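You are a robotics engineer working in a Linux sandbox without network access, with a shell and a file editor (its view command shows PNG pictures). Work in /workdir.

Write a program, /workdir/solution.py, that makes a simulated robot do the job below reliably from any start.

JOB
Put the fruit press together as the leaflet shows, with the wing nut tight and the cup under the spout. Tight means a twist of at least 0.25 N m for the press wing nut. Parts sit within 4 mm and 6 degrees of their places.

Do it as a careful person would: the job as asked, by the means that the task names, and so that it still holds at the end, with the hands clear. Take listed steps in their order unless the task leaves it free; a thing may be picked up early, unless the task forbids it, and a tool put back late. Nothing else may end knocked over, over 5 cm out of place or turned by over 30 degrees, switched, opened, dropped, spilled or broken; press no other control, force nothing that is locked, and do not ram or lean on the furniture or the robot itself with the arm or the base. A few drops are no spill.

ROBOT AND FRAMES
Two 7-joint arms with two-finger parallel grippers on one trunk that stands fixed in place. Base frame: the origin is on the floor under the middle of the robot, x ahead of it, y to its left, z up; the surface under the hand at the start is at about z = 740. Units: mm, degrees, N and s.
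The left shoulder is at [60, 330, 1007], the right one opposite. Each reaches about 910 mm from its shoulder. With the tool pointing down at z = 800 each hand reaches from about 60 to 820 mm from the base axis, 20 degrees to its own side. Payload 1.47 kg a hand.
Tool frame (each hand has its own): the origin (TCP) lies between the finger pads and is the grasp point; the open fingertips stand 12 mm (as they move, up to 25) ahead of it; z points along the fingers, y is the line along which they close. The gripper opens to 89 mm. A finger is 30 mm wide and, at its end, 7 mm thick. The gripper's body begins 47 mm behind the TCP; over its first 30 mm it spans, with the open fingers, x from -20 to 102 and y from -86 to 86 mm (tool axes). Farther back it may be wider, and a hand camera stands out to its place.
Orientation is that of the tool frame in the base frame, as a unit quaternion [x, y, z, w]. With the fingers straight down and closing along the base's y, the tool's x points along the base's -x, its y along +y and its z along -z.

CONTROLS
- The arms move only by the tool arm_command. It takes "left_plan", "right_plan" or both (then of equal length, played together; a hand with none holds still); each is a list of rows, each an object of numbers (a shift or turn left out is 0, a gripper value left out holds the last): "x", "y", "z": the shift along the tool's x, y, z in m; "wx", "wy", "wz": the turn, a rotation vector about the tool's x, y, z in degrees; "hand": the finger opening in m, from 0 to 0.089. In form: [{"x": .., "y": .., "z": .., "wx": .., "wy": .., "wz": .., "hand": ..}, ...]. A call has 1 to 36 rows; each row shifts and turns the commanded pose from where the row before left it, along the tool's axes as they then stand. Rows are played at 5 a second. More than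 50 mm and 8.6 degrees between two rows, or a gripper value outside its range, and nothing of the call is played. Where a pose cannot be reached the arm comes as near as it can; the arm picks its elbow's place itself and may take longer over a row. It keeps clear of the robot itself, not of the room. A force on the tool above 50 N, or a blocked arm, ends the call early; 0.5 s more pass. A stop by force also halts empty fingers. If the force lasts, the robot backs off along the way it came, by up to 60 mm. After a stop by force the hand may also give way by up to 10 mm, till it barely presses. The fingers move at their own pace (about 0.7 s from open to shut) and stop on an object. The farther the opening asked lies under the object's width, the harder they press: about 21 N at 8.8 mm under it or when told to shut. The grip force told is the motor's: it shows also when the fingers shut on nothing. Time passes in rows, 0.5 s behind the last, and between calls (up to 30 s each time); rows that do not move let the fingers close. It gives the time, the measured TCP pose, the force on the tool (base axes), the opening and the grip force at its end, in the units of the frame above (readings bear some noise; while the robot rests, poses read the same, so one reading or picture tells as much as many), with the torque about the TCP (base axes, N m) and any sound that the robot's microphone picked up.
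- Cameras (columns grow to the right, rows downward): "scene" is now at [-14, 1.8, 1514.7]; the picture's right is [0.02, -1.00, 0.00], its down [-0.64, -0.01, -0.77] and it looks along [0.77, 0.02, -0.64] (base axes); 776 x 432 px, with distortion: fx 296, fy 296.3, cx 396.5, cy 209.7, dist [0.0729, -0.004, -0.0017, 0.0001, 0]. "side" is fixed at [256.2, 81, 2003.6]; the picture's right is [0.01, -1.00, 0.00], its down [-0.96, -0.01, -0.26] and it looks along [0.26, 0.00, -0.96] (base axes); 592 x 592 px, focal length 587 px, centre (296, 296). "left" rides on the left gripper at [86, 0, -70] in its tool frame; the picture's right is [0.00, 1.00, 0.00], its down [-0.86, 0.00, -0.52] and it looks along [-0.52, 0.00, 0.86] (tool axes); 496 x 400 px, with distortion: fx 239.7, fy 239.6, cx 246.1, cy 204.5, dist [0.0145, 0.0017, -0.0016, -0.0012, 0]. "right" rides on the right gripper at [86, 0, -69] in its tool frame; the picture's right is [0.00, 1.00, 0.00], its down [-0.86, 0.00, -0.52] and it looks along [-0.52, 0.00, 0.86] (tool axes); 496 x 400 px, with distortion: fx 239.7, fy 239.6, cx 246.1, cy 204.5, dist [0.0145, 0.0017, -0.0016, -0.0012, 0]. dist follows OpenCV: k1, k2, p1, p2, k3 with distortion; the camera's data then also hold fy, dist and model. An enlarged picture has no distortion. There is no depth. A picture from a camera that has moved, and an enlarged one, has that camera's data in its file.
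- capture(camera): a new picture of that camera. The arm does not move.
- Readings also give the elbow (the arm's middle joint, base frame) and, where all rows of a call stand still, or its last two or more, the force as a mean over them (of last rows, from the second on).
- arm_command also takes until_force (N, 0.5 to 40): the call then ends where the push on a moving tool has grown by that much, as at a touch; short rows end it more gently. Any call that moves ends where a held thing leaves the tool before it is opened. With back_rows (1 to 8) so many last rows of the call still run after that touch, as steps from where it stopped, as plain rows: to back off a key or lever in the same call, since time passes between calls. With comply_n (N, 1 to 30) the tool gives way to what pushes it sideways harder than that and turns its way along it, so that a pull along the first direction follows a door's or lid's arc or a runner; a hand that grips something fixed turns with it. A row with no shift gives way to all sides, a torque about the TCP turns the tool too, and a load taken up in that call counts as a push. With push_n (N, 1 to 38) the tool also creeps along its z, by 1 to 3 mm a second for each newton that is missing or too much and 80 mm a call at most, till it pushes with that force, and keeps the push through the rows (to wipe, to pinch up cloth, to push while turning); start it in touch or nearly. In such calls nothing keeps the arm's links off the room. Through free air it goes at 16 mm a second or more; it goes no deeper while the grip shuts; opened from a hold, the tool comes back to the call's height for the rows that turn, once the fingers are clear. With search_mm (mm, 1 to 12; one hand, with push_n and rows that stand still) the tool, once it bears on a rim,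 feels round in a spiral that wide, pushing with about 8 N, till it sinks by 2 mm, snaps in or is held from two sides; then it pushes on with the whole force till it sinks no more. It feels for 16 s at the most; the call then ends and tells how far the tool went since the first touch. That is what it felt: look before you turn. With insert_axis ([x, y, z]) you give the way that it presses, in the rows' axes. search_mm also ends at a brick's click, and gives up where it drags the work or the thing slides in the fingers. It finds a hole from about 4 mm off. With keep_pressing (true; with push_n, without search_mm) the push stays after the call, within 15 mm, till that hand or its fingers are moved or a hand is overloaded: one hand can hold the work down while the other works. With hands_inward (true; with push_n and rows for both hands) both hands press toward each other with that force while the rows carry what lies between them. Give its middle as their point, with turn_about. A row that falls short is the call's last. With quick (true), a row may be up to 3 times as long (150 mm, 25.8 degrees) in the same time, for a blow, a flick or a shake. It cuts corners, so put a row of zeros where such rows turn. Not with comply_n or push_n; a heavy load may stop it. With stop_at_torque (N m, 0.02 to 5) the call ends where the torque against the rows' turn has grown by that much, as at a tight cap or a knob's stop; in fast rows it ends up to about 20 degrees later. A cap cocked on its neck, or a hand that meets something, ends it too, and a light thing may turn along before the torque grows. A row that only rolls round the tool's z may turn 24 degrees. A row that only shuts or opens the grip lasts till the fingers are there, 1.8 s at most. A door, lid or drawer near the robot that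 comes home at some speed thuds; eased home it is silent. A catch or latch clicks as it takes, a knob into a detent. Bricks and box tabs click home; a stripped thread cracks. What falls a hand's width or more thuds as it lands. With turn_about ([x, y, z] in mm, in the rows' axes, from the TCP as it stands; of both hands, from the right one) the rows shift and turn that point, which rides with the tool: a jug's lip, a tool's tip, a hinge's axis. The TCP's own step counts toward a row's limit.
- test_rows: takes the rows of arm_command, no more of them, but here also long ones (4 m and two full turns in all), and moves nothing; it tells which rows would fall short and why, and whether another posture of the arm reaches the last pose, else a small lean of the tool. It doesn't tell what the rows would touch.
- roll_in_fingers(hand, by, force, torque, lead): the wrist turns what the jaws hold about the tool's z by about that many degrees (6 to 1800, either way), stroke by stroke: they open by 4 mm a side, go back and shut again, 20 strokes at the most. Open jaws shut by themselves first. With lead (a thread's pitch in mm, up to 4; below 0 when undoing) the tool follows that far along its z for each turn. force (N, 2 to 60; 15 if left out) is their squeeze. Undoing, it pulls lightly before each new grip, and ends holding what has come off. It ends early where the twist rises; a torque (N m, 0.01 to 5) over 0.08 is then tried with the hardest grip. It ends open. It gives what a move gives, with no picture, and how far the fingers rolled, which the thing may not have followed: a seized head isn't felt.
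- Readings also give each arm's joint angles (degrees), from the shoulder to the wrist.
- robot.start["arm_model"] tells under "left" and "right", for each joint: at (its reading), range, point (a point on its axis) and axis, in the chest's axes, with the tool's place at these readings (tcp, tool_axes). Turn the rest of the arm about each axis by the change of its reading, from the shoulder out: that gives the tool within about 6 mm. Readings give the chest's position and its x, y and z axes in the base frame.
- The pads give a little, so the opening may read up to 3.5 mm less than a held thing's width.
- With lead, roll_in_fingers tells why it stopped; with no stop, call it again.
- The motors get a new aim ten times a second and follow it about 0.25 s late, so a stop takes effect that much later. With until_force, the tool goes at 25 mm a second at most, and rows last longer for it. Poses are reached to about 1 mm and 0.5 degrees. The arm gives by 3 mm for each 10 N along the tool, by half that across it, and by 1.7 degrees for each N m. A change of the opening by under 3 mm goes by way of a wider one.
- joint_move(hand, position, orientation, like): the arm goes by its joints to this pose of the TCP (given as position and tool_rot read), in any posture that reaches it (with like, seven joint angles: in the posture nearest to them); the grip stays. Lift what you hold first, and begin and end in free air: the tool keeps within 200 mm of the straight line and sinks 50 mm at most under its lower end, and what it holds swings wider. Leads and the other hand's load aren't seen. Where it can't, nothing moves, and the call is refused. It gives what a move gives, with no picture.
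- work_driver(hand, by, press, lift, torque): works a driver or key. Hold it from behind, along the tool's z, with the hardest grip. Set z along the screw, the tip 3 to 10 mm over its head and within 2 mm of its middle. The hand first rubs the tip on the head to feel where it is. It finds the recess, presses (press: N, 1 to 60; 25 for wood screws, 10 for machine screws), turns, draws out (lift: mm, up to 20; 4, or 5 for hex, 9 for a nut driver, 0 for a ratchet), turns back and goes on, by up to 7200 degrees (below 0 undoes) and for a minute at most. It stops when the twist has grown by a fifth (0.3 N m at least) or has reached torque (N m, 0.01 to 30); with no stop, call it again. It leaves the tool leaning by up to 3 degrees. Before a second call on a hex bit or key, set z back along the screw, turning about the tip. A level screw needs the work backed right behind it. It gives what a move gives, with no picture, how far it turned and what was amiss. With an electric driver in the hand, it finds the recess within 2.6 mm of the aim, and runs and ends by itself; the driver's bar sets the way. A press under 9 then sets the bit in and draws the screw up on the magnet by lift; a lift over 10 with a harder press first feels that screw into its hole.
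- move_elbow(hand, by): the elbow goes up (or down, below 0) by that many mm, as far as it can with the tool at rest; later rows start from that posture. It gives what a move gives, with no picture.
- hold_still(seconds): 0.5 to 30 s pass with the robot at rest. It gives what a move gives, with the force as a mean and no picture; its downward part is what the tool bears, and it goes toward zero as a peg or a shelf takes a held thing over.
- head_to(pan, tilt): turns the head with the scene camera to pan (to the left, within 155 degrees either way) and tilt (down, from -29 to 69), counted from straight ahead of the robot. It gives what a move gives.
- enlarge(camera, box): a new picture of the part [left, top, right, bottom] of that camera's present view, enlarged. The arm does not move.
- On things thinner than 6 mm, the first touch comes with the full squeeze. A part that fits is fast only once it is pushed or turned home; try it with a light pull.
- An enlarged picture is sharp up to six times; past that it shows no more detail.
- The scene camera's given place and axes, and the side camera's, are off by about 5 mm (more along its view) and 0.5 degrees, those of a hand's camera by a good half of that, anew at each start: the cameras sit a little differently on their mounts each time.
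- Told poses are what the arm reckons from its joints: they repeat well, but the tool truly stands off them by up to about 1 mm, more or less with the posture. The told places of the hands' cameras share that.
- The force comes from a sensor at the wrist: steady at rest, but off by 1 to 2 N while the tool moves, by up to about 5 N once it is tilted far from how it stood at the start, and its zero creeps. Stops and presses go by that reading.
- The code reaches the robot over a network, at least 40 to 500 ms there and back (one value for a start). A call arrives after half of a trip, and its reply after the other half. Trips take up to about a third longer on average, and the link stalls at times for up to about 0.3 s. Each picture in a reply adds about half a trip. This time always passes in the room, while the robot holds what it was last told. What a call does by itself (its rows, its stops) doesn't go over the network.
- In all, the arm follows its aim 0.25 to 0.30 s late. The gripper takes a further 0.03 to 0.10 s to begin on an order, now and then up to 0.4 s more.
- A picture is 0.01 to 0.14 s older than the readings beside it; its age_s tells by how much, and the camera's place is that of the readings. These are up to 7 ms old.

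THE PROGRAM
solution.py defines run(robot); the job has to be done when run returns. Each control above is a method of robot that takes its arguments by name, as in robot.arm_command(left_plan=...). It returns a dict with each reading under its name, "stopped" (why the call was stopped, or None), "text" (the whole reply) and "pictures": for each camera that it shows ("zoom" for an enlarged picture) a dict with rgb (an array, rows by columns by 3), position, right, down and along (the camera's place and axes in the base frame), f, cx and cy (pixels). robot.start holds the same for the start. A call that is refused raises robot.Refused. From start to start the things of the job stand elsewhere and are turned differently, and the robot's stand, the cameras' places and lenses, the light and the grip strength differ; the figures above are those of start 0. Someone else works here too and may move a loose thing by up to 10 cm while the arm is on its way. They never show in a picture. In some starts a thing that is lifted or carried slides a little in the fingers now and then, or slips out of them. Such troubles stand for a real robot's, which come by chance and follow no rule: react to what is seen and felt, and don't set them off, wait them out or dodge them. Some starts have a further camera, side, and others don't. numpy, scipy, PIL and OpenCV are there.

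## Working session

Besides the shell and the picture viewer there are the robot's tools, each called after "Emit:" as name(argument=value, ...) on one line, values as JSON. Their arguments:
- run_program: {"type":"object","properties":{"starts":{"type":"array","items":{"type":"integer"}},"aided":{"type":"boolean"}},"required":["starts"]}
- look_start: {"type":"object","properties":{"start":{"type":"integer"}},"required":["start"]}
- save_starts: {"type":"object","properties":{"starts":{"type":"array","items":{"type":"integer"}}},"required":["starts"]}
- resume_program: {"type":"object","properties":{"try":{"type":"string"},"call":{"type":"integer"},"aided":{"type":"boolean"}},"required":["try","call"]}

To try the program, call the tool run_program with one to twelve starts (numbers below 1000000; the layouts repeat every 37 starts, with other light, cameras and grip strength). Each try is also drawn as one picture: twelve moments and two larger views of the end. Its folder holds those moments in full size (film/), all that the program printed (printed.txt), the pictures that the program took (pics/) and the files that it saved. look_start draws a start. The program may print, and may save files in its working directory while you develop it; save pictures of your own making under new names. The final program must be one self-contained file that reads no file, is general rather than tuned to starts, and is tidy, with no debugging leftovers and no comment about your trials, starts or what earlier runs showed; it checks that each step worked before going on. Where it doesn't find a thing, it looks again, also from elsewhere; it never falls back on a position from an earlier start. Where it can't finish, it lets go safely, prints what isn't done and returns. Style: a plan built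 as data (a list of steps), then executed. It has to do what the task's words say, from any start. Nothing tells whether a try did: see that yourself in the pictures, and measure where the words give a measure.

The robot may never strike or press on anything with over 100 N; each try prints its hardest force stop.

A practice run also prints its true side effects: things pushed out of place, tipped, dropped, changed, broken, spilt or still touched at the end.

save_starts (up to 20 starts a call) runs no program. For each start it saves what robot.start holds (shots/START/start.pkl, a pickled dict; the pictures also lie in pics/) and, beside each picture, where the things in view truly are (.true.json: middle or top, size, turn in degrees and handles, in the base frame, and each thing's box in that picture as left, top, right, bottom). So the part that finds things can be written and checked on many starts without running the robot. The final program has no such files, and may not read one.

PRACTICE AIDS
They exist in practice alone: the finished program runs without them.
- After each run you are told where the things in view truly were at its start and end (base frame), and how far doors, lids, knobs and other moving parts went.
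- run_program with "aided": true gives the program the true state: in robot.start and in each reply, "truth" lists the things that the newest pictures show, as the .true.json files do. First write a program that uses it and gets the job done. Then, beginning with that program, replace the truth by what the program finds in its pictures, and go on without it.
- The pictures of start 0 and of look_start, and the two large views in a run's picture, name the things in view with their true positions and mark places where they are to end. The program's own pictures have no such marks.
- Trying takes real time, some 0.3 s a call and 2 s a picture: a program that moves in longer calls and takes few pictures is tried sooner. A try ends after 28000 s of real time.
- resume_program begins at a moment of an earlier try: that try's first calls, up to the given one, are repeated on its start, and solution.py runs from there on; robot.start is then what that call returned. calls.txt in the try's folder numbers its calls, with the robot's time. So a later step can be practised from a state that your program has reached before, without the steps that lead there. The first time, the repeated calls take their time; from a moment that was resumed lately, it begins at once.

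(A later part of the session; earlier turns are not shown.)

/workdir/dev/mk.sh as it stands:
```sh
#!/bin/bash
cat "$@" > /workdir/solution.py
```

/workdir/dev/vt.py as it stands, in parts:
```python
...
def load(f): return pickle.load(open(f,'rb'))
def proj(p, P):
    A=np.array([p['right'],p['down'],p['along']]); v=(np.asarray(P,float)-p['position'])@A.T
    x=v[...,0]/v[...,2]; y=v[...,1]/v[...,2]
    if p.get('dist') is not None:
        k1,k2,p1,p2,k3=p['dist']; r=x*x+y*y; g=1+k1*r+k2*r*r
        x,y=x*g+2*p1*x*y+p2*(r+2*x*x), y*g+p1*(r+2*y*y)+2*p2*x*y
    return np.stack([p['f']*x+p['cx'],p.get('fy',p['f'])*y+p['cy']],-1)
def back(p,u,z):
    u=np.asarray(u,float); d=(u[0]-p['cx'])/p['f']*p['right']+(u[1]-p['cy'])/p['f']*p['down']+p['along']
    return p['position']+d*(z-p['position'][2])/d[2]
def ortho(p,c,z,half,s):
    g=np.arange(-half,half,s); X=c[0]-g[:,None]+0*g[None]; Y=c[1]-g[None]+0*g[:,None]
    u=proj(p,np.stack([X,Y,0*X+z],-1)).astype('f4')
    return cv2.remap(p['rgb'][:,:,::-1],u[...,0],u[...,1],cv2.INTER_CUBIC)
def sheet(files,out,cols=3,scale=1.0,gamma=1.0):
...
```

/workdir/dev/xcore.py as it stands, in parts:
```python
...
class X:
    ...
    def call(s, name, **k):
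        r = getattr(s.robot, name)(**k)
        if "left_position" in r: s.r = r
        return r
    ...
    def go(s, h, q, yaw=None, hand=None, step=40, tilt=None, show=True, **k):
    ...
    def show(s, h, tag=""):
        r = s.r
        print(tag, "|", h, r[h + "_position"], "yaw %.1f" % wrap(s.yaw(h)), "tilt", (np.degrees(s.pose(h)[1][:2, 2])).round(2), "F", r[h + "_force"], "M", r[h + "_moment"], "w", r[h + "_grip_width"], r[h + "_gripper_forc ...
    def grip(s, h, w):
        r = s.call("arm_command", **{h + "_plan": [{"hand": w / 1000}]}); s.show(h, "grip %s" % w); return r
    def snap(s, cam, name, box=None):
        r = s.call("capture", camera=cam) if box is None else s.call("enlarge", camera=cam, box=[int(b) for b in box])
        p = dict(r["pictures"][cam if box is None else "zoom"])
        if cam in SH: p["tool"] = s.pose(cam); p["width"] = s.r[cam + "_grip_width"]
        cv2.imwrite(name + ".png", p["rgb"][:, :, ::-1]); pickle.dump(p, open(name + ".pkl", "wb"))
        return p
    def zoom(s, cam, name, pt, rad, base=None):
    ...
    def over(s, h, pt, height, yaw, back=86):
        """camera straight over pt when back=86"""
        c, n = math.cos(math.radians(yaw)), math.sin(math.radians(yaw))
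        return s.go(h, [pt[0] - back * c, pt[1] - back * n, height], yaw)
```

```bash
cd /workdir/runs/005_start19; head -c 7500 printed.txt | cut -c1-420 | sed 's/ q \[[^]]*\]//' | grep -v -E '^(left_|chest|head)'; python3 ../../dev/vt.py 3 0.9 0.75 h1.png h2.png l0.png l1.png l2.png l3.png
```

```text
go [ 400. -200. 1000.] err [-0.2  0.1 -0.3] | right [399.8, -199.9, 999.7] yaw -0.3 tilt [ 0. -0.] F [-0.1, 0.0, 0.0] M [-0.01, -0.01, 0.0] w 88.8 0.0 None t 5.3 
780 right hand would fall short: row 20, 21, 22, 23 (row 20: the arm is stretched; short by 6.0 mm and 0.0 degrees; no clear posture reaches the last pose from here; it does with the tool turned by [21.0, -21.0, 0.0] degrees about the base axes) ['stopped', 'text', 'right hand would fall short', 'truth', 'pictures']
950 right hand would fall short: row 14, 15, 16, 17, 18, 19, 20, 21, 22, 23 (row 14: the arm is stretched; short by 4.0 mm and 0.0 degrees; no clear posture reaches the last pose from here; it does with the tool turned by [0.0, -30.0, 0.0] degrees about the base axes) ['stopped', 'text', 'right hand would fall short', 'truth', 'pictures']
1050 right hand would fall short: row 6, 7, 8, 9, 10, 11, 12, 13, 14, 15, 16, 17, 18, 19, 20, 21, 22, 23 (row 6: the arm is stretched; short by 4.0 mm and 0.0 degrees; no clear posture reaches the last pose from here; it does with the tool turned by [0.0, -30.0, 0.0] degrees about the base axes) ['stopped', 'text', 'right hand would fall short', 'truth', 'pictures']
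go [470. -40. 900.] err [-0.1  0.9  0.1] | right [469.9, -39.1, 900.1] yaw 0.1 tilt [-0.23 -0.11] F [0.1, -0.2, 0.0] M [0.04, 0.01, 0.0] w 0.0 16.3 None t 7.7 
go [470. -40. 790.] err [ 0.9 -0.4  0.3] | right [470.9, -40.4, 790.3] yaw 0.2 tilt [0.46 0.  ] F [0.0, -0.5, 0.1] M [0.07, 0.0, 0.0] w 0.0 16.4 None t 9.8 
go [470. -40. 750.] err [ 0.6 -0.5 14.6] | right [470.6, -40.5, 764.6] yaw 0.2 tilt [0.34 0.  ] F [-0.3, -0.4, 0.9] M [0.01, 0.0, 0.0] w 0.0 16.0 stopped in row 8 (right hand): the force on the tool changed by as much as was asked; the commanded pose now lies on the row's line, as far along as the tool got t 12.0 
still | right [470.7, -40.4, 764.7] yaw -0.3 tilt [-0.11 -0.11] F [0.2, 0.1, 0.2] M [-0.01, 0.03, 0.0] w 0.0 16.8 None t 13.1 
+3 | right [470.8, -40.3, 764.5] yaw -0.3 tilt [-0.   -0.11] F [-2.5, -1.8, 6.3] M [-0.02, 0.0, -0.02] w 0.0 16.0 None t 14.0 
+0 | right [470.8, -40.3, 764.5] yaw -0.3 tilt [-0.   -0.11] F [-2.5, -1.9, 6.4] M [-0.02, 0.01, -0.01] w 0.0 15.8 None t 14.9 
+0 | right [470.8, -40.3, 764.5] yaw -0.3 tilt [-0.   -0.11] F [-2.5, -1.9, 6.2] M [-0.01, 0.01, -0.02] w 0.0 15.9 None t 15.8 
+2 | right [470.8, -40.3, 764.5] yaw -0.3 tilt [-0.   -0.11] F [-4.7, -3.4, 10.9] M [-0.05, 0.02, 0.0] w 0.0 16.3 None t 16.7 
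-2 | right [470.8, -40.3, 764.5] yaw -0.3 tilt [-0.   -0.11] F [-2.8, -2.1, 6.3] M [-0.01, -0.02, -0.01] w 0.0 16.4 None t 17.6 
go [470.7 -40.4 768.7] err [-0.4  0.1 -3. ] | right [470.3, -40.3, 765.7] yaw 0.2 tilt [-0.11 -0.11] F [-0.1, 0.0, 0.1] M [0.0, -0.02, -0.01] w 0.0 16.4 None t 18.7 
go [470.   20.  768.7] err [  0.5 -28.5  -1.4] | right [470.5, -8.5, 767.3] yaw -0.1 tilt [-0.23  0.  ] F [0.4, -1.4, -0.2] M [0.01, -0.01, -0.01] w 0.0 16.9 stopped in row 12 (right hand): the force on the tool changed by as much as was asked; the commanded pose now lies on the row's line, as far along as the tool got t 21.8 
time_s: 21.8
right_position: [470.5, -8.5, 767.3]
right_tool_rot: [1.0, -0.001, -0.002, 0.0]
right_force: [0.4, -1.4, -0.2]
right_moment: [0.01, -0.01, -0.01]
right_grip_width: 0.0
right_gripper_force: 16.9
right_joint angles: [23.3, 28.1, 15.2, 116.3, -11.6, 37.2, 46.1]
right_elbow: [222.0, -245.0, 1241.9]
right joints allow a turn about the tool's z of: [180.0, -250.0]
stopped in row 12 (right hand): the force on the tool changed by as much as was asked; the commanded pose now lies on the row's line, as far along as the tool got
  TRUTH [('fruit press base', [516.0, 146.0, 857.0], -91.0)]
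go [470.  -40.  768.7] err [-1.1  1.1 -0.7] | right [468.9, -38.9, 768.0] yaw 0.3 tilt [0.34 0.12] F [0.1, 0.0, 0.0] M [0.01, 0.0, 0.0] w 0.0 16.5 None t 23.4 
go [470. -40. 900.] err [-0.1 -0.4  0. ] | right [469.9, -40.4, 900.0] yaw -0.1 tilt [0.23 0.34] F [-0.1, -0.3, -0.2] M [0.02, -0.02, 0.01] w 60.0 0.0 None t 24.9 
go [ 581. -203.  900.] err [ 1.  -1.   0.2] | right [582.0, -204.0, 900.2] yaw 0.0 tilt [-0.23 -0.11] F [0.3, -0.3, 0.0] M [0.04, 0.05, 0.01] w 60.5 0.1 None t 26.8 
go [ 581. -273.  900.] err [-0.5  0.7  0.1] | right [580.5, -272.3, 900.1] yaw -0.1 tilt [-0.34 -0.11] F [-0.1, -0.3, 0.1] M [0.04, -0.01, 0.01] w 60.5 0.1 None t 28.3 
go [ 581. -273.  764.] err [ 0.4  0.3 -0.4] | right [581.4, -272.7, 763.6] yaw -0.1 tilt [ 0.11 -0.  ] F [-0.4, -0.2, 0.5] M [0.04, -0.07, 0.0] w 60.5 0.1 None t 30.4 
grip 0 | right [582.1, -272.7, 765.3] yaw 0.0 tilt [0.23 0.  ] F [-0.3, 1.3, 2.6] M [0.2, 0.1, 0.04] w 26.9 19.5 None t 32.5 
go [ 581. -273.  850.] err [-0.9 -0.5 -1.3] | right [580.1, -273.5, 848.7] yaw 0.1 tilt [-0.    0.11] F [-0.2, 0.1, -2.3] M [-0.2, -0.04, 0.0] w 26.9 19.7 None t 34.4 
still | right [580.3, -273.3, 848.6] yaw 0.1 tilt [0.11 0.  ] F [-0.3, -0.2, -2.2] M [-0.13, -0.05, 0.0] w 26.9 19.5 None t 35.5 
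go [ 450. -100. 1050.] err [ 0.  -0.9  0.6] | right [450.0, -100.9, 1050.6] yaw 0.1 tilt [0. 0.] F [-0.6, -0.2, -2.2] M [-0.13, -0.09, 0.0] w 26.9 19.8 None t 38.2 
go [ 400.  -50. 1080.] err [-0.3  1.4  0.6] | right [399.7, -48.6, 1080.6] yaw 0.3 tilt [  0.07 -55.25] F [-0.1, 0.2, -3.4] M [-0.1, 0.02, 0.07] w 26.9 20.4 None t 41.0 
go [ 350.  330. 1050.] err [-0.3  0.1 -1. ] | left [349.7, 330.1, 1049.0] yaw 90.0 tilt [ 0.08 -0.08] F [-0.2, -0.1, -0.2] M [0.02, -0.02, 0.0] w 88.8 0.0 None t 44.6 
go [ 350.  330. 1050.] err [ 0.3 -0.9  0.1] | left [350.3, 329.1, 1050.1] yaw 90.0 tilt [  0.1  -49.58] F [0.3, -0.8, 0.0] M [0.05, 0.03, -0.05] w 88.8 0.0 None t 46.9 
go [ 400.  -50. 1080.] err [ 0.8 -0.5 -0.1] | right [400.8, -50.5, 1079.9] yaw 0.5 tilt [ 0.18 55.2 ] F [0.3, -0.2, -2.0] M [-0.09, 0.05, 0.03] w 26.9 19.7 None t 51.9 
```

View /workdir/tmp/s.png

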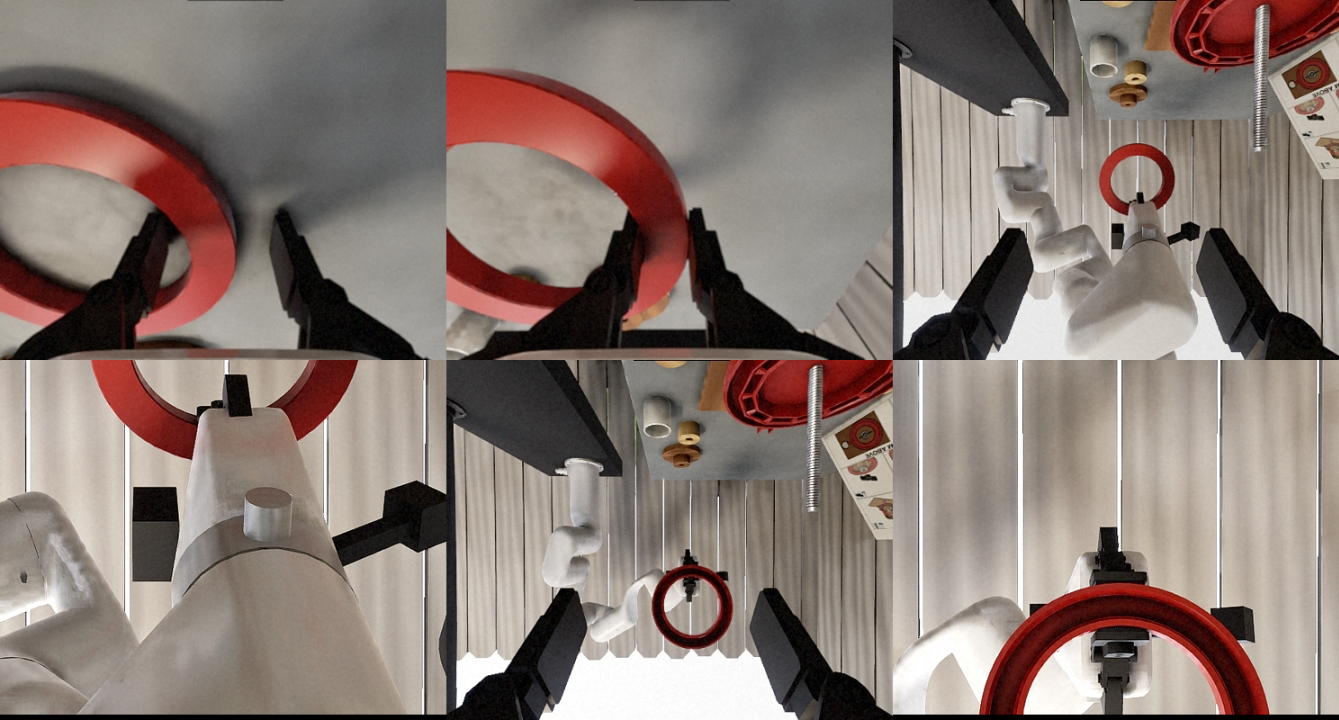

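```bash
cd /workdir; cat > dev/e.py <<'EOF'
def run(robot):
    x = X(robot)
    x.go("right", [420, 0, 1000], 0)
    x.go("left", [420, 330, 1080], 90)
    x.go("left", [420, 330, 1080], 90, tilt=[0, -59, 0])
    x.zoom("left", "g0", [420, 0, 1100], 170)
    x.go("right", [420, 0, 1000], -90)
    x.zoom("left", "g1", [420, 0, 1100], 170)
    x.grip("right", 52); x.zoom("left", "g2", [420, 0, 1050], 100)
    x.grip("right", 10); x.zoom("left", "g3", [420, 0, 1050], 100)
    x.go("right", [420, 0, 1000], 0)
    x.zoom("left", "g4", [420, 0, 1050], 100)
    x.go("left", [420, 400, 1080], 90, hand=88)
    # small steps
    for d in [(0.3, 0), (0.3, 0), (0.3, 0), (0.3, 0), (-0.5, 0), (-0.5, 0), (-0.5, 0), (0, .5), (0, .5), (0, .5), (0, -1), (0, 0), (0, 0), (5, 0), (0, 0), (-5, 0), (0, 0)]:
        x.call("arm_command", right_plan=[{"x": d[0] / 1000, "y": d[1] / 1000}]); x.show("right", str(d))
    for d in [0.2, 0.2, 0.2, -0.4, -0.4, 0.2]:
        x.call("arm_command", right_plan=[{"wy": d}]); x.show("right", "wy" + str(d))
    x.grip("right", 88)
    for i, yaw in enumerate([0, -90, 90]):
        x.go("right", [470, -150, 1000], yaw); x.snap("right", "w%d" % i)
    x.go("right", [380, -300, 1050], 90)
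    for i, yaw in enumerate([120, 0, -120]):
        x.over("left", [516, 183], 1030, yaw, 0); x.zoom("left", "b%d" % i, [516, 183, 835], 105); x.zoom("left", "t%d" % i, [516, 183, 975], 20)
    x.go("left", [360, 140, 1030], -170); x.go("left", [360, 140, 800], -170); x.snap("left", "side0"); x.zoom("left", "side1", [516, 60, 790], 70)
    x.go("left", [360, 140, 1030], -170)
    for i, yaw in enumerate([-90, 0, 90]):
        x.over("left", [570, 445], 960, yaw, 0); x.snap("left", "r%d" % i); x.zoom("left", "rz%d" % i, [576, 415, 861], 50)
    for i, yaw in enumerate([90, -30]):
        x.over("left", [385, 390], 880, yaw, -30); x.zoom("left", "n%d" % i, [392, 392, 755], 55)
EOF
dev/mk.sh dev/xcore.py dev/e.py
```

```text
(no output)
```

Emit:
run_program(starts=[19], aided=true)

```text
start 19: the program ran to its end; ended at 94 s after 71 calls; force stops 0; side effects: none; picture: runs/006_start19/film.png
truly, at the start (base frame, mm): fruit press base middle [516.0, 146.0, 857.0], turned -91.0 degrees; press slat middle [497.0, 527.0, 803.0], turned -83.0 degrees; press slat middle [504.0, 467.0, 803.0], turned -83.0 degrees; press slat middle [511.0, 408.0, 803.0], turned -83.0 degrees; press slat middle [518.0, 348.0, 803.0], turned -83.0 degrees; press slat middle [562.0, 535.0, 803.0], turned -83.0 degrees; press slat middle [569.0, 475.0, 803.0], turned -83.0 degrees; press slat middle [576.0, 415.0, 803.0], turned -83.0 degrees; press slat middle [583.0, 356.0, 803.0], turned -83.0 degrees; press slat middle [628.0, 542.0, 803.0], turned -83.0 degrees; press slat middle [635.0, 483.0, 803.0], turned -83.0 degrees; press slat middle [642.0, 423.0, 803.0], turned -83.0 degrees; press slat middle [649.0, 364.0, 803.0], turned -83.0 degrees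; pressing plate middle [391.0, -219.0, 760.0], turned 22.0 degrees; spacer block middle [400.0, -81.0, 755.0], turned -152.0 degrees; spacer block middle [354.0, 153.0, 755.0], turned 16.0 degrees
truly, at the end (base frame, mm): fruit press base middle [516.0, 146.0, 857.0], turned -91.0 degrees; press slat middle [497.0, 527.0, 803.0], turned -83.0 degrees; press slat middle [504.0, 467.0, 803.0], turned -83.0 degrees; press slat middle [511.0, 408.0, 803.0], turned -83.0 degrees; press slat middle [518.0, 348.0, 803.0], turned -83.0 degrees; press slat middle [562.0, 535.0, 803.0], turned -83.0 degrees; press slat middle [569.0, 475.0, 803.0], turned -83.0 degrees; press slat middle [576.0, 415.0, 803.0], turned -83.0 degrees; press slat middle [583.0, 356.0, 803.0], turned -83.0 degrees; press slat middle [628.0, 542.0, 803.0], turned -83.0 degrees; press slat middle [635.0, 483.0, 803.0], turned -83.0 degrees; press slat middle [642.0, 423.0, 803.0], turned -83.0 degrees; press slat middle [649.0, 364.0, 803.0], turned -83.0 degrees; pressing plate middle [391.0, -219.0, 760.0], turned 22.0 degrees; spacer block middle [400.0, -81.0, 755.0], turned -152.0 degrees; spacer block middle [354.0, 153.0, 755.0], turned 16.0 degrees
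] | right [379.1, -300.3, 1050.0] yaw 89.8 tilt [0. 0.] F [-0.3, -0.1, 0.2] M [0.03, -0.05, 0.0] w 88.3 0.1 q [18.3, -31.6, -10.0, 131.8, -5.2, 79.6, -79.1] None t 57.8 
go [ 516.  183. 1030.] err [-0.7  0.3 -0.5] | left [515.3, 183.3, 1029.5] yaw 120.1 tilt [0.06 0.1 ] F [-0.3, -0.2, 0.2] M [0.05, -0.01, 0.0] w 88.8 0.0 q [-6.4, -0.1, 24.3, 106.8, -0.1, 73.3, 138.0] None t 60.0 
go [ 516.  183. 1030.] err [-0.4  0.2 -0.5] | left [515.6, 183.2, 1029.5] yaw -0.2 tilt [ 0.11 -0.  ] F [-0.1, 0.2, 0.4] M [-0.02, 0.0, -0.01] w 88.8 0.1 q [-5.0, -0.1, 22.8, 106.8, 0.1, 73.3, 17.7] None t 64.4 
go [ 516.  183. 1030.] err [-0.4  0.1 -0.5] | left [515.6, 183.1, 1029.5] yaw -120.3 tilt [-0.01  0.26] F [0.0, 0.0, 0.5] M [0.01, 0.01, 0.0] w 88.8 0.0 q [-3.6, 0.1, 21.6, 106.5, -0.3, 73.6, -102.1] None t 68.7 
go [ 360.  140. 1030.] err [ 0.1 -0.1  0.4] | left [360.1, 139.9, 1030.4] yaw -169.7 tilt [ 0.01 -0.11] F [-0.1, 0.0, -0.1] M [0.02, 0.0, -0.01] w 88.8 0.1 q [5.0, -26.4, 22.5, 129.7, 10.2, 75.1, -147.0] None t 71.3 
go [360. 140. 800.] err [-0.9 -0.9 -0.2] | left [359.1, 139.1, 799.8] yaw -170.1 tilt [-0.21 -0.25] F [0.1, -0.1, 0.0] M [0.01, 0.03, -0.02] w 88.8 0.0 q [5.2, -3.1, 27.7, 152.2, 3.4, 30.7, -140.2] None t 73.3 
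go [ 360.  140. 1030.] err [ 0.1 -0.2  1.2] | left [360.1, 139.8, 1031.2] yaw -169.8 tilt [0.22 0.13] F [-0.2, 0.0, 0.6] M [0.02, 0.0, -0.01] w 88.8 0.0 q [5.6, -26.3, 22.2, 129.6, 9.8, 75.1, -146.7] None t 75.7 
go [570. 445. 960.] err [ 0.9 -1.5  0.1] | left [570.9, 443.5, 960.1] yaw -90.0 tilt [-0.08  0.24] F [-0.4, 0.0, 0.3] M [0.0, -0.04, -0.01] w 88.8 0.0 q [-18.9, 10.6, 7.0, 105.1, -1.7, 64.3, -101.3] None t 79.4 
go [570. 445. 960.] err [-0.3  0.9 -1.6] | left [569.7, 445.9, 958.4] yaw -0.2 tilt [-0.23 -0.23] F [0.0, 0.0, 0.1] M [0.01, 0.01, -0.01] w 88.8 0.1 q [-12.5, 10.7, -0.3, 105.1, 0.2, 64.4, -13.2] None t 83.8 
go [570. 445. 960.] err [-0.1 -0.6 -0.1] | left [569.9, 444.4, 959.9] yaw 90.2 tilt [ 0.08 -0.08] F [-0.1, 0.1, 0.1] M [-0.01, 0.0, -0.01] w 88.8 0.0 q [-5.7, 10.5, -7.5, 105.4, 1.6, 64.3, 76.3] None t 87.4 
go [385. 420. 880.] err [ 0.2 -0.1  0.1] | left [385.2, 419.9, 880.1] yaw 90.0 tilt [ 0.24 -0.08] F [-0.5, 0.3, 0.3] M [-0.03, -0.05, -0.01] w 88.8 0.1 q [-10.1, -18.7, -5.4, 151.2, -2.2, 47.4, 76.2] None t 89.9 
go [411. 375. 880.] err [0.4 0.6 0.1] | left [411.4, 375.6, 880.1] yaw -29.9 tilt [-0.13  0.39] F [0.0, 0.1, 0.2] M [-0.02, 0.01, -0.01] w 88.8 0.0 q [9.6, -15.6, -16.8, 147.8, -6.6, 47.4, -31.9] None t 94.0
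```

```bash
cd /workdir/runs/006_start19; sed -n 9,32p printed.txt | sed 's/ F .* q / q /' | cut -c1-170; cat > /workdir/tmp/o.py <<'EOF'
import sys; sys.path.insert(0,'/workdir/dev')
from vt import *
ims=[]
for n in ['g0','g1','g3','g4']:
    p=load(n+'.pkl'); s=0.7
    xs=np.arange(-130,130,s); zs=np.arange(240,-50,-s)
    P=np.stack(np.broadcast_arrays(420+xs[None],0.,1000+zs[:,None]),-1)
    u=proj(p,P).astype('f4'); o=cv2.remap(p['rgb'][:,:,::-1],u[...,0],u[...,1],cv2.INTER_CUBIC); o=(255*(o/255.)**0.7).astype('u1')
    for g in range(-120,130,20):
        for h in range(-40,240,20): cv2.circle(o,(int((g+130)/s),int((240-h)/s)),2 if g==0 or h==0 or h%100==0 else 1,(0,255,0) if g and h else (0,0,255),-1)
    ims.append(o)
sheet(ims,'/workdir/tmp/s.png',4)
EOF
python3 /workdir/tmp/o.py
```

```text
(0.3, 0) | right [420.7, -0.6, 999.7] yaw 0.0 tilt [0.   0.11] q [34.0, 2.5, 8.5, 108.7, -0.3, 68.8, 42.6] None t 23.9 
(0.3, 0) | right [420.6, -0.5, 999.5] yaw 0.0 tilt [0.   0.11] q [34.0, 2.5, 8.5, 108.7, -0.3, 68.8, 42.6] None t 24.8 
(0.3, 0) | right [420.6, -0.5, 999.6] yaw 0.0 tilt [0.   0.11] q [34.0, 2.5, 8.5, 108.7, -0.3, 68.8, 42.7] None t 25.7 
(0.3, 0) | right [420.6, -0.5, 999.6] yaw 0.0 tilt [0.   0.11] q [34.0, 2.5, 8.5, 108.7, -0.3, 68.8, 42.6] None t 26.6 
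(-0.5, 0) | right [420.7, -0.5, 999.6] yaw 0.0 tilt [0.   0.11] q [34.0, 2.5, 8.5, 108.7, -0.3, 68.8, 42.6] None t 27.5 
(-0.5, 0) | right [420.7, -0.5, 999.6] yaw 0.0 tilt [0.   0.11] q [34.0, 2.5, 8.5, 108.7, -0.3, 68.8, 42.6] None t 28.4 
(-0.5, 0) | right [419.4, -0.7, 999.5] yaw 0.0 tilt [0.   0.11] q [34.1, 2.3, 8.6, 108.9, -0.3, 68.8, 42.7] None t 29.4 
(0, 0.5) | right [419.6, -0.7, 999.6] yaw 0.0 tilt [0.   0.11] q [34.0, 2.3, 8.5, 108.9, -0.3, 68.8, 42.7] None t 30.2 
(0, 0.5) | right [419.7, -1.5, 999.6] yaw 0.0 tilt [0.   0.11] q [34.0, 2.2, 8.5, 109.0, -0.2, 68.8, 42.6] None t 31.2 
(0, 0.5) | right [419.7, -1.6, 999.7] yaw 0.0 tilt [0.   0.11] q [34.0, 2.2, 8.5, 109.0, -0.2, 68.8, 42.6] None t 32.1 
(0, -1) | right [419.6, -0.5, 999.8] yaw 0.0 tilt [0.   0.11] q [34.0, 2.3, 8.6, 108.9, -0.3, 68.8, 42.7] None t 33.0 
(0, 0) | right [419.7, -0.6, 999.7] yaw 0.0 tilt [0.   0.11] q [34.0, 2.3, 8.6, 108.9, -0.3, 68.8, 42.7] None t 33.9 
(0, 0) | right [419.7, -0.6, 999.8] yaw 0.0 tilt [0.   0.11] q [34.0, 2.3, 8.6, 108.9, -0.3, 68.8, 42.7] None t 34.8 
(5, 0) | right [424.8, -1.1, 1000.0] yaw 0.0 tilt [0.   0.11] q [33.8, 3.0, 8.4, 108.0, -0.3, 69.0, 42.4] None t 35.7 
(0, 0) | right [424.6, -0.9, 1000.0] yaw 0.0 tilt [0.   0.11] q [33.8, 3.0, 8.4, 108.1, -0.4, 68.9, 42.4] None t 36.6 
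(-5, 0) | right [419.9, -0.2, 999.7] yaw 0.0 tilt [0.   0.11] q [34.0, 2.4, 8.6, 108.8, -0.3, 68.8, 42.7] None t 37.5 
(0, 0) | right [420.0, -0.2, 999.9] yaw 0.0 tilt [0.   0.11] q [34.0, 2.4, 8.6, 108.8, -0.3, 68.9, 42.7] None t 38.4 
wy0.2 | right [420.0, -0.0, 999.8] yaw 0.0 tilt [0.46 0.23] q [34.1, 2.0, 8.6, 109.3, -0.5, 68.3, 42.9] None t 39.3 
wy0.2 | right [419.9, -0.2, 999.9] yaw 0.0 tilt [0.46 0.23] q [34.1, 2.0, 8.6, 109.3, -0.5, 68.3, 42.9] None t 40.2 
wy0.2 | right [419.9, -0.2, 999.8] yaw 0.0 tilt [0.46 0.23] q [34.1, 2.0, 8.6, 109.3, -0.5, 68.3, 42.9] None t 41.1 
wy-0.4 | right [419.9, -0.2, 999.8] yaw 0.0 tilt [0.46 0.23] q [34.1, 2.0, 8.6, 109.3, -0.5, 68.3, 42.9] None t 42.0 
wy-0.4 | right [420.1, -0.3, 1000.0] yaw 0.0 tilt [0.   0.11] q [34.0, 2.3, 8.6, 108.8, -0.3, 68.9, 42.7] None t 42.9 
wy0.2 | right [420.0, -0.2, 999.8] yaw 0.0 tilt [0.   0.11] q [34.0, 2.4, 8.6, 108.8, -0.3, 68.9, 42.7] None t 43.8 
grip 88 | right [420.0, -0.2, 999.8] yaw 0.0 tilt [0.   0.11] q [34.0, 2.4, 8.6, 108.8, -0.3, 68.9, 42.7] None t 45.3 
```

View /workdir/tmp/s.png

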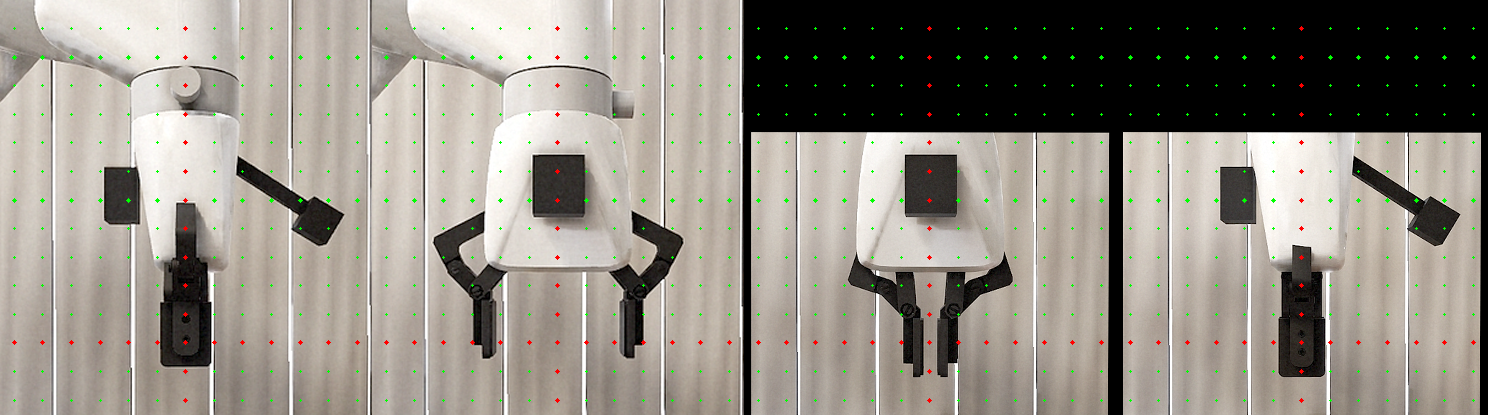

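```bash
cd /workdir/runs/006_start19; python3 ../../dev/vt.py 4 0.8 0.75 w0.png w1.png w2.png side0.png side1.png t0.png t1.png r0.png r1.png rz1.png n0.png n1.png
```

```text
(no output)
```

View /workdir/tmp/s.png

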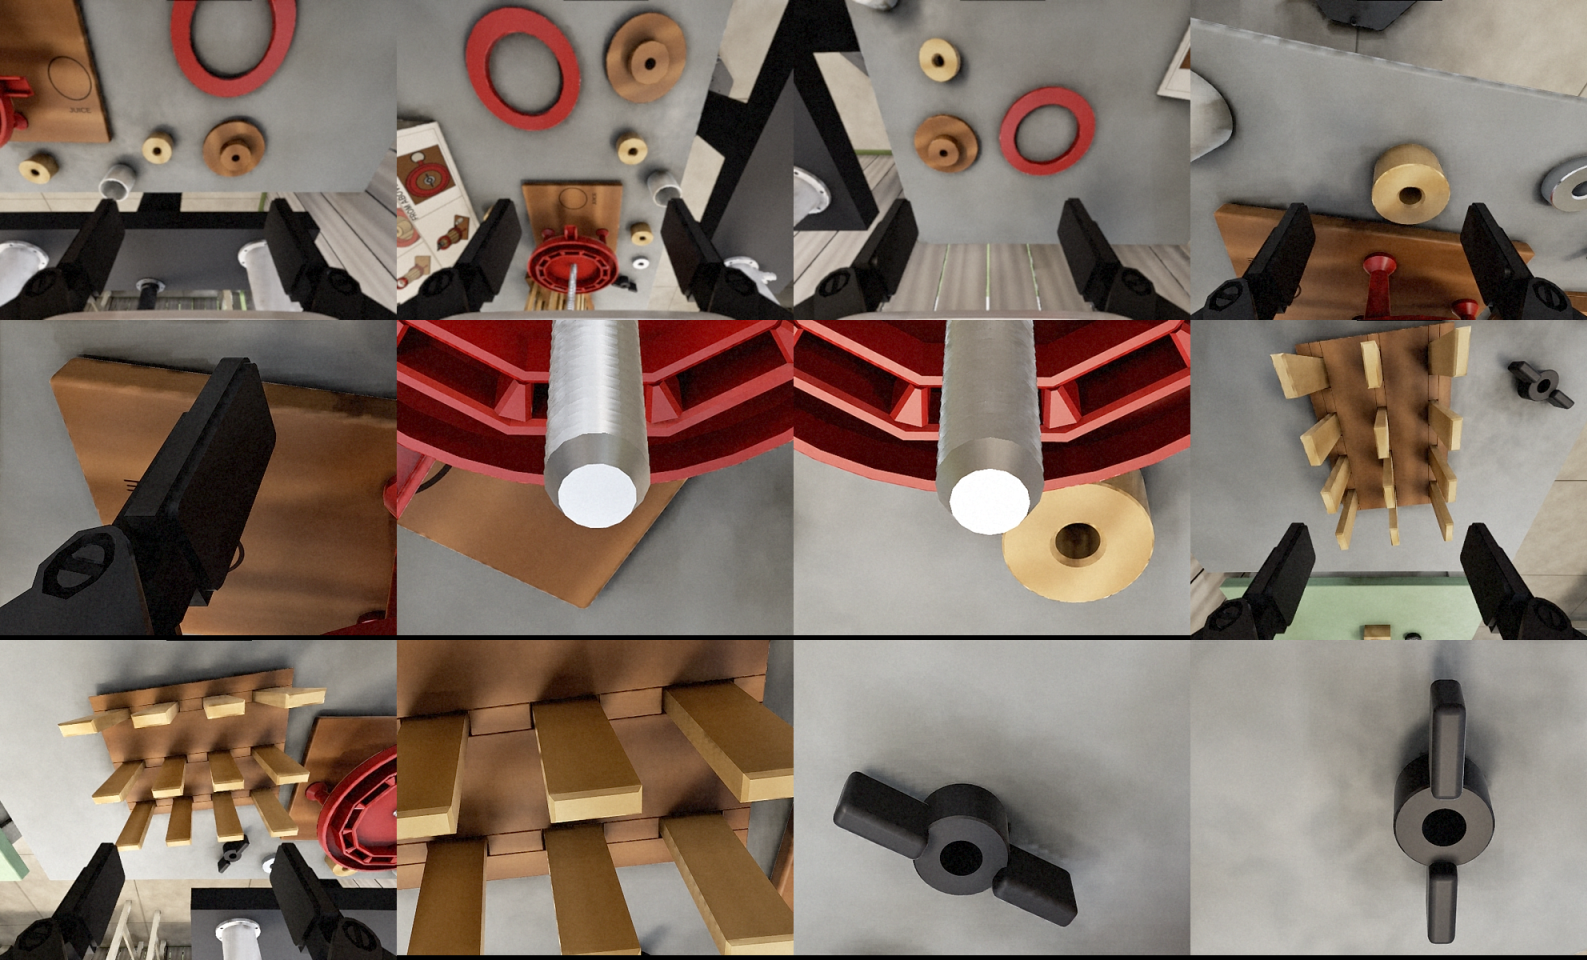

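```bash
cd /workdir
cat > tmp/o.py <<'EOF'
import sys,json; sys.path.insert(0,'/workdir/dev')
from vt import *
ims=[]
for s in range(20):
    d=load(f'/workdir/shots/{s}/start.pkl'); b=json.load(open(f'/workdir/shots/{s}/pics/000_scene.true.json'))['things'][0]
    c=np.array(b['centre'][:2])-37.5*np.array([np.cos(np.radians(b['yaw'])),np.sin(np.radians(b['yaw']))])
    o=ortho(d['pictures']['side'],c,740,800,4)[70:300].copy()
    for g in range(-700,800,100):
        for h in range(-300,500,100): cv2.circle(o,(200+g//4,130-h//4),1,(0,255,0),-1)
    cv2.putText(o,'%d %d,%d'%(s,*c),(5,20),0,0.6,(0,255,255),2); ims.append(o)
sheet(ims,'/workdir/tmp/s.png',4,1,0.8)
EOF
python3 tmp/o.py
```

```text
(no output)
```

View /workdir/tmp/s.png

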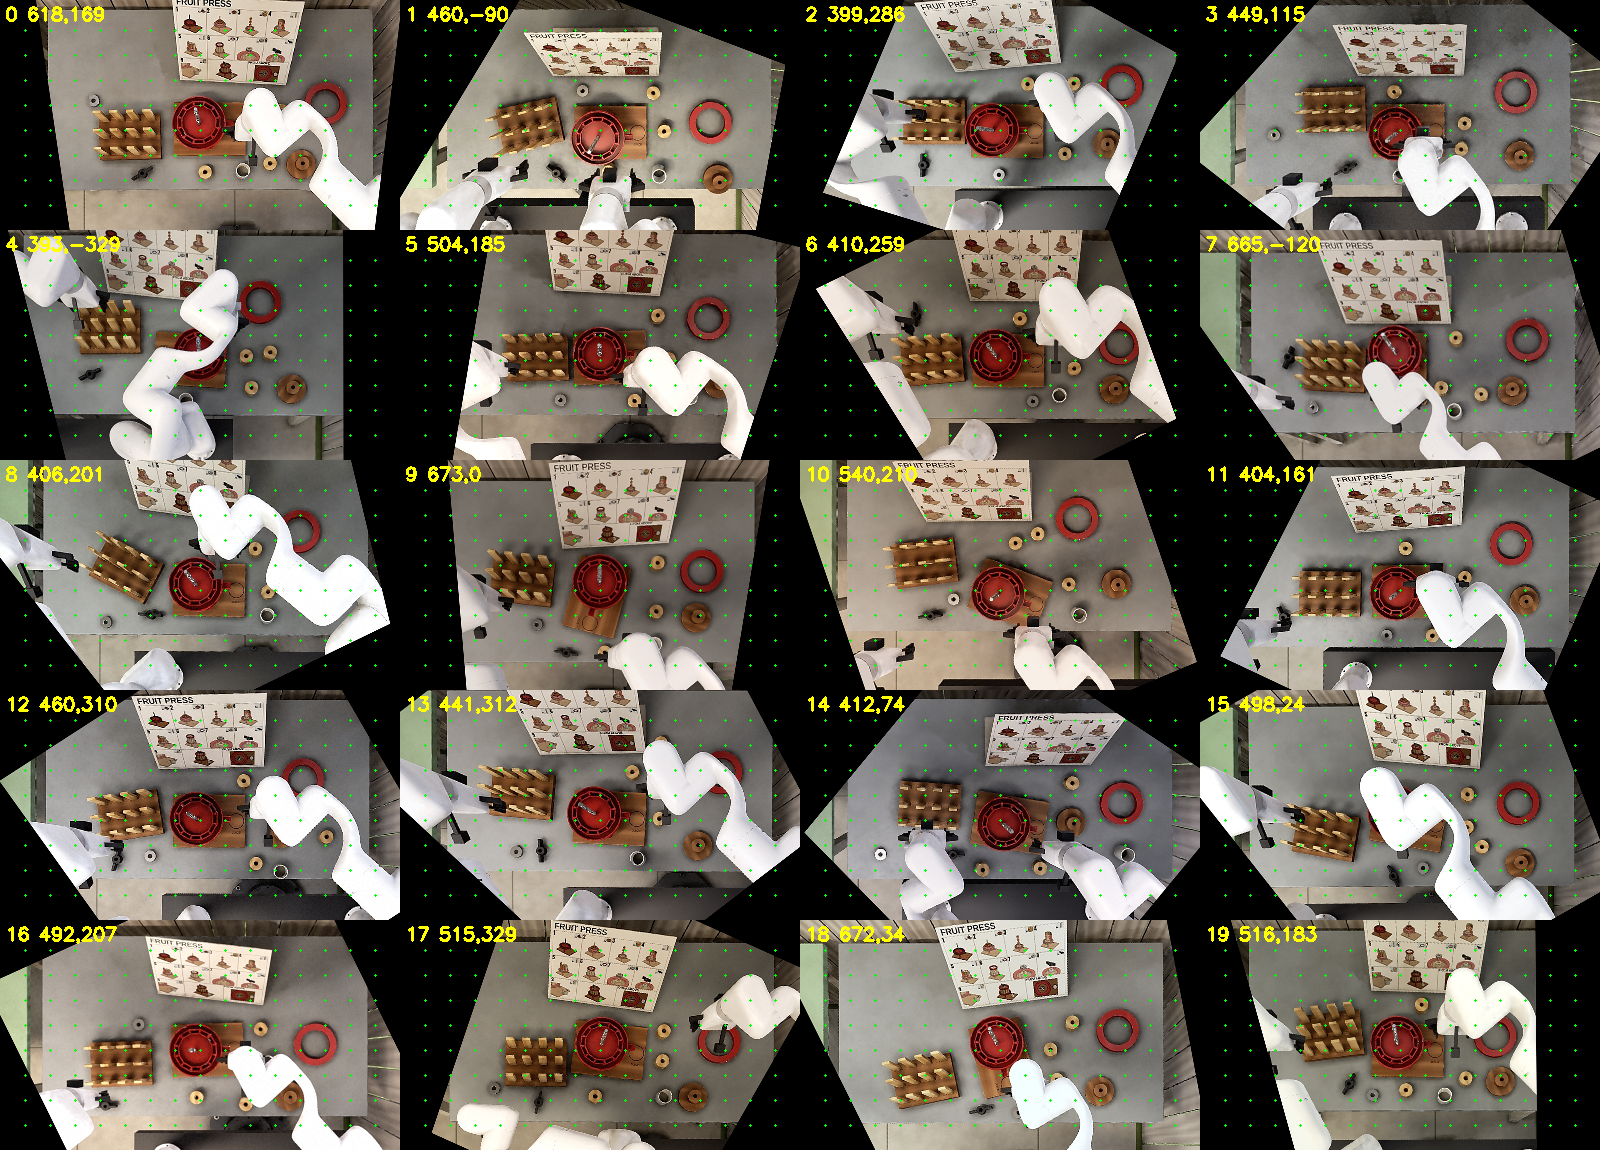

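```bash
cd /workdir; cat > tmp/o.py <<'EOF'
import sys,json; sys.path.insert(0,'/workdir/dev')
from vt import *
def J(f):
    p=json.load(open(f)); return {k:np.array(v) if isinstance(v,list) else v for k,v in p.items()}
Z=[J(f'/workdir/runs/002_start0/pics/00{i}_zoom.json') for i in (2,3,4,5)]
bl=back(Z[2],(62,437),740); br=back(Z[3],(432,491),740); print(bl,br,np.linalg.norm(bl-br))
for z in (980,1000,1020,1040,1060):
    tl=back(Z[0],(22,126),z); tr=back(Z[1],(562,185),z); print(z,tl.round(),tr.round(),np.linalg.norm(tl-tr))
R='/workdir/runs/006_start19/'; R4='/workdir/runs/004_start19/'
def tri(obs):
    A=np.zeros((3,3));b=np.zeros(3)
    for p,u in obs:
        d=back(p,u,0)-p['position']; d/=np.linalg.norm(d); M=np.eye(3)-np.outer(d,d); A+=M; b+=M@p['position']
    return np.linalg.solve(A,b)
def grid(o,half,s,step=10):
    o=(255*(o/255.)**0.6).astype('u1'); n=o.shape[0]
    for g in range(-int(half//step)*step,half,step):
        for h in range(-int(half//step)*step,half,step):
            cv2.circle(o,(int(round((g+half)/s)),int(round((h+half)/s))),1,(0,255,0) if g and h else (255,0,0),-1)
    return o
L=lambda f: load(f+'.pkl')
ims=[grid(ortho(L(R+'n0'),[392,392],760,60,0.3),60,0.3),grid(ortho(L(R+'n1'),[392,392],760,60,0.3),60,0.3),grid(ortho(L(R4+'n1'),[392,392],760,60,0.3),60,0.3),grid(ortho(L(R4+'n2'),[350,290],750,30,0.15),30,0.15),
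 grid(ortho(L(R4+'h2'),[391,-219],780,80,0.4),80,0.4),grid(ortho(L(R4+'c1'),[337,5],792,60,0.3),60,0.3),grid(ortho(L(R4+'c2'),[400,-81],770,40,0.2),40,0.2),grid(ortho(L(R4+'b4'),[514,60],752,80,0.4),80,0.4)]
sheet(ims,'/workdir/tmp/s.png',4)
EOF
python3 tmp/o.py
```

```text
[819.59612774 249.17142586 740.        ] [ 798.84549004 -173.64640981  740.        ] 423.32671913327283
980 [985. 245. 980.] [ 964. -186.  980.] 431.19951586497297
1000 [ 971.  242. 1000.] [ 951. -181. 1000.] 422.7743592439301
1020 [ 957.  238. 1020.] [ 937. -175. 1020.] 414.34920262288733
1040 [ 942.  235. 1040.] [ 923. -170. 1040.] 405.9240460018444
1060 [ 928.  232. 1060.] [ 909. -165. 1060.] 397.49888938080153
```

View /workdir/tmp/s.png

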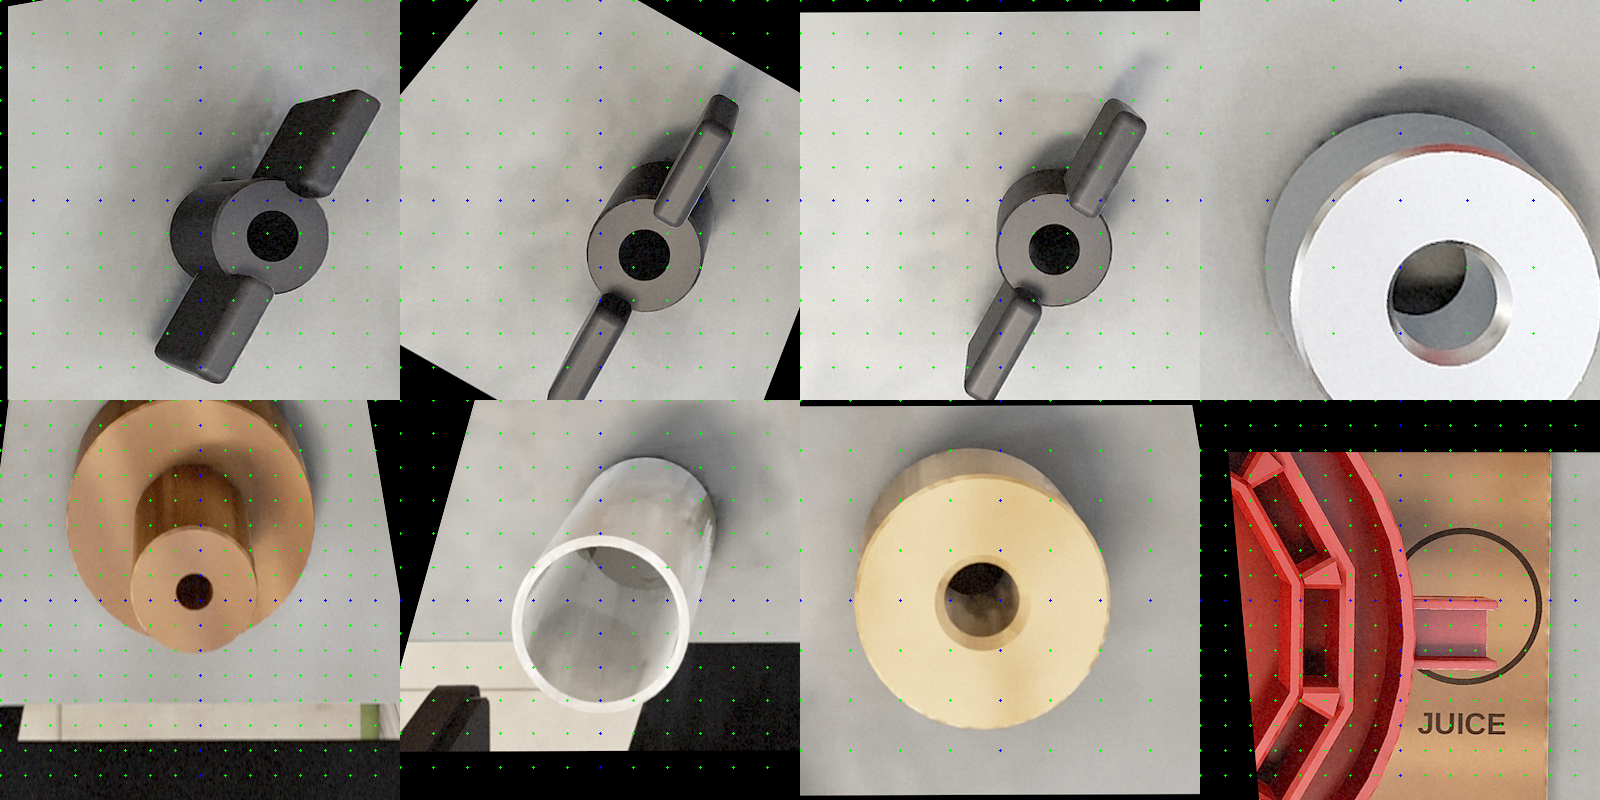

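```bash
cd /workdir; cat > tmp/o.py <<'EOF'
import sys,json; sys.path.insert(0,'/workdir/dev')
from vt import *
ims=[]
for s in (17,13,0,4):
    d=load(f'/workdir/shots/{s}/start.pkl'); p=d['pictures']['scene']; o=p['rgb'][:,:,::-1].copy()
    for y in range(-1300,-300,100):
        for x in range(0,1300,100):
            u=proj(p,[x,y,0]); cv2.circle(o,(int(u[0]),int(u[1])),2 if y%500==0 else 1,(0,255,0) if y!=-1000 else (0,0,255),-1)
    ims.append(o)
sheet(ims,'/workdir/tmp/s.png',2,1,0.7)
EOF
python3 tmp/o.py
```

```text
(no output)
```

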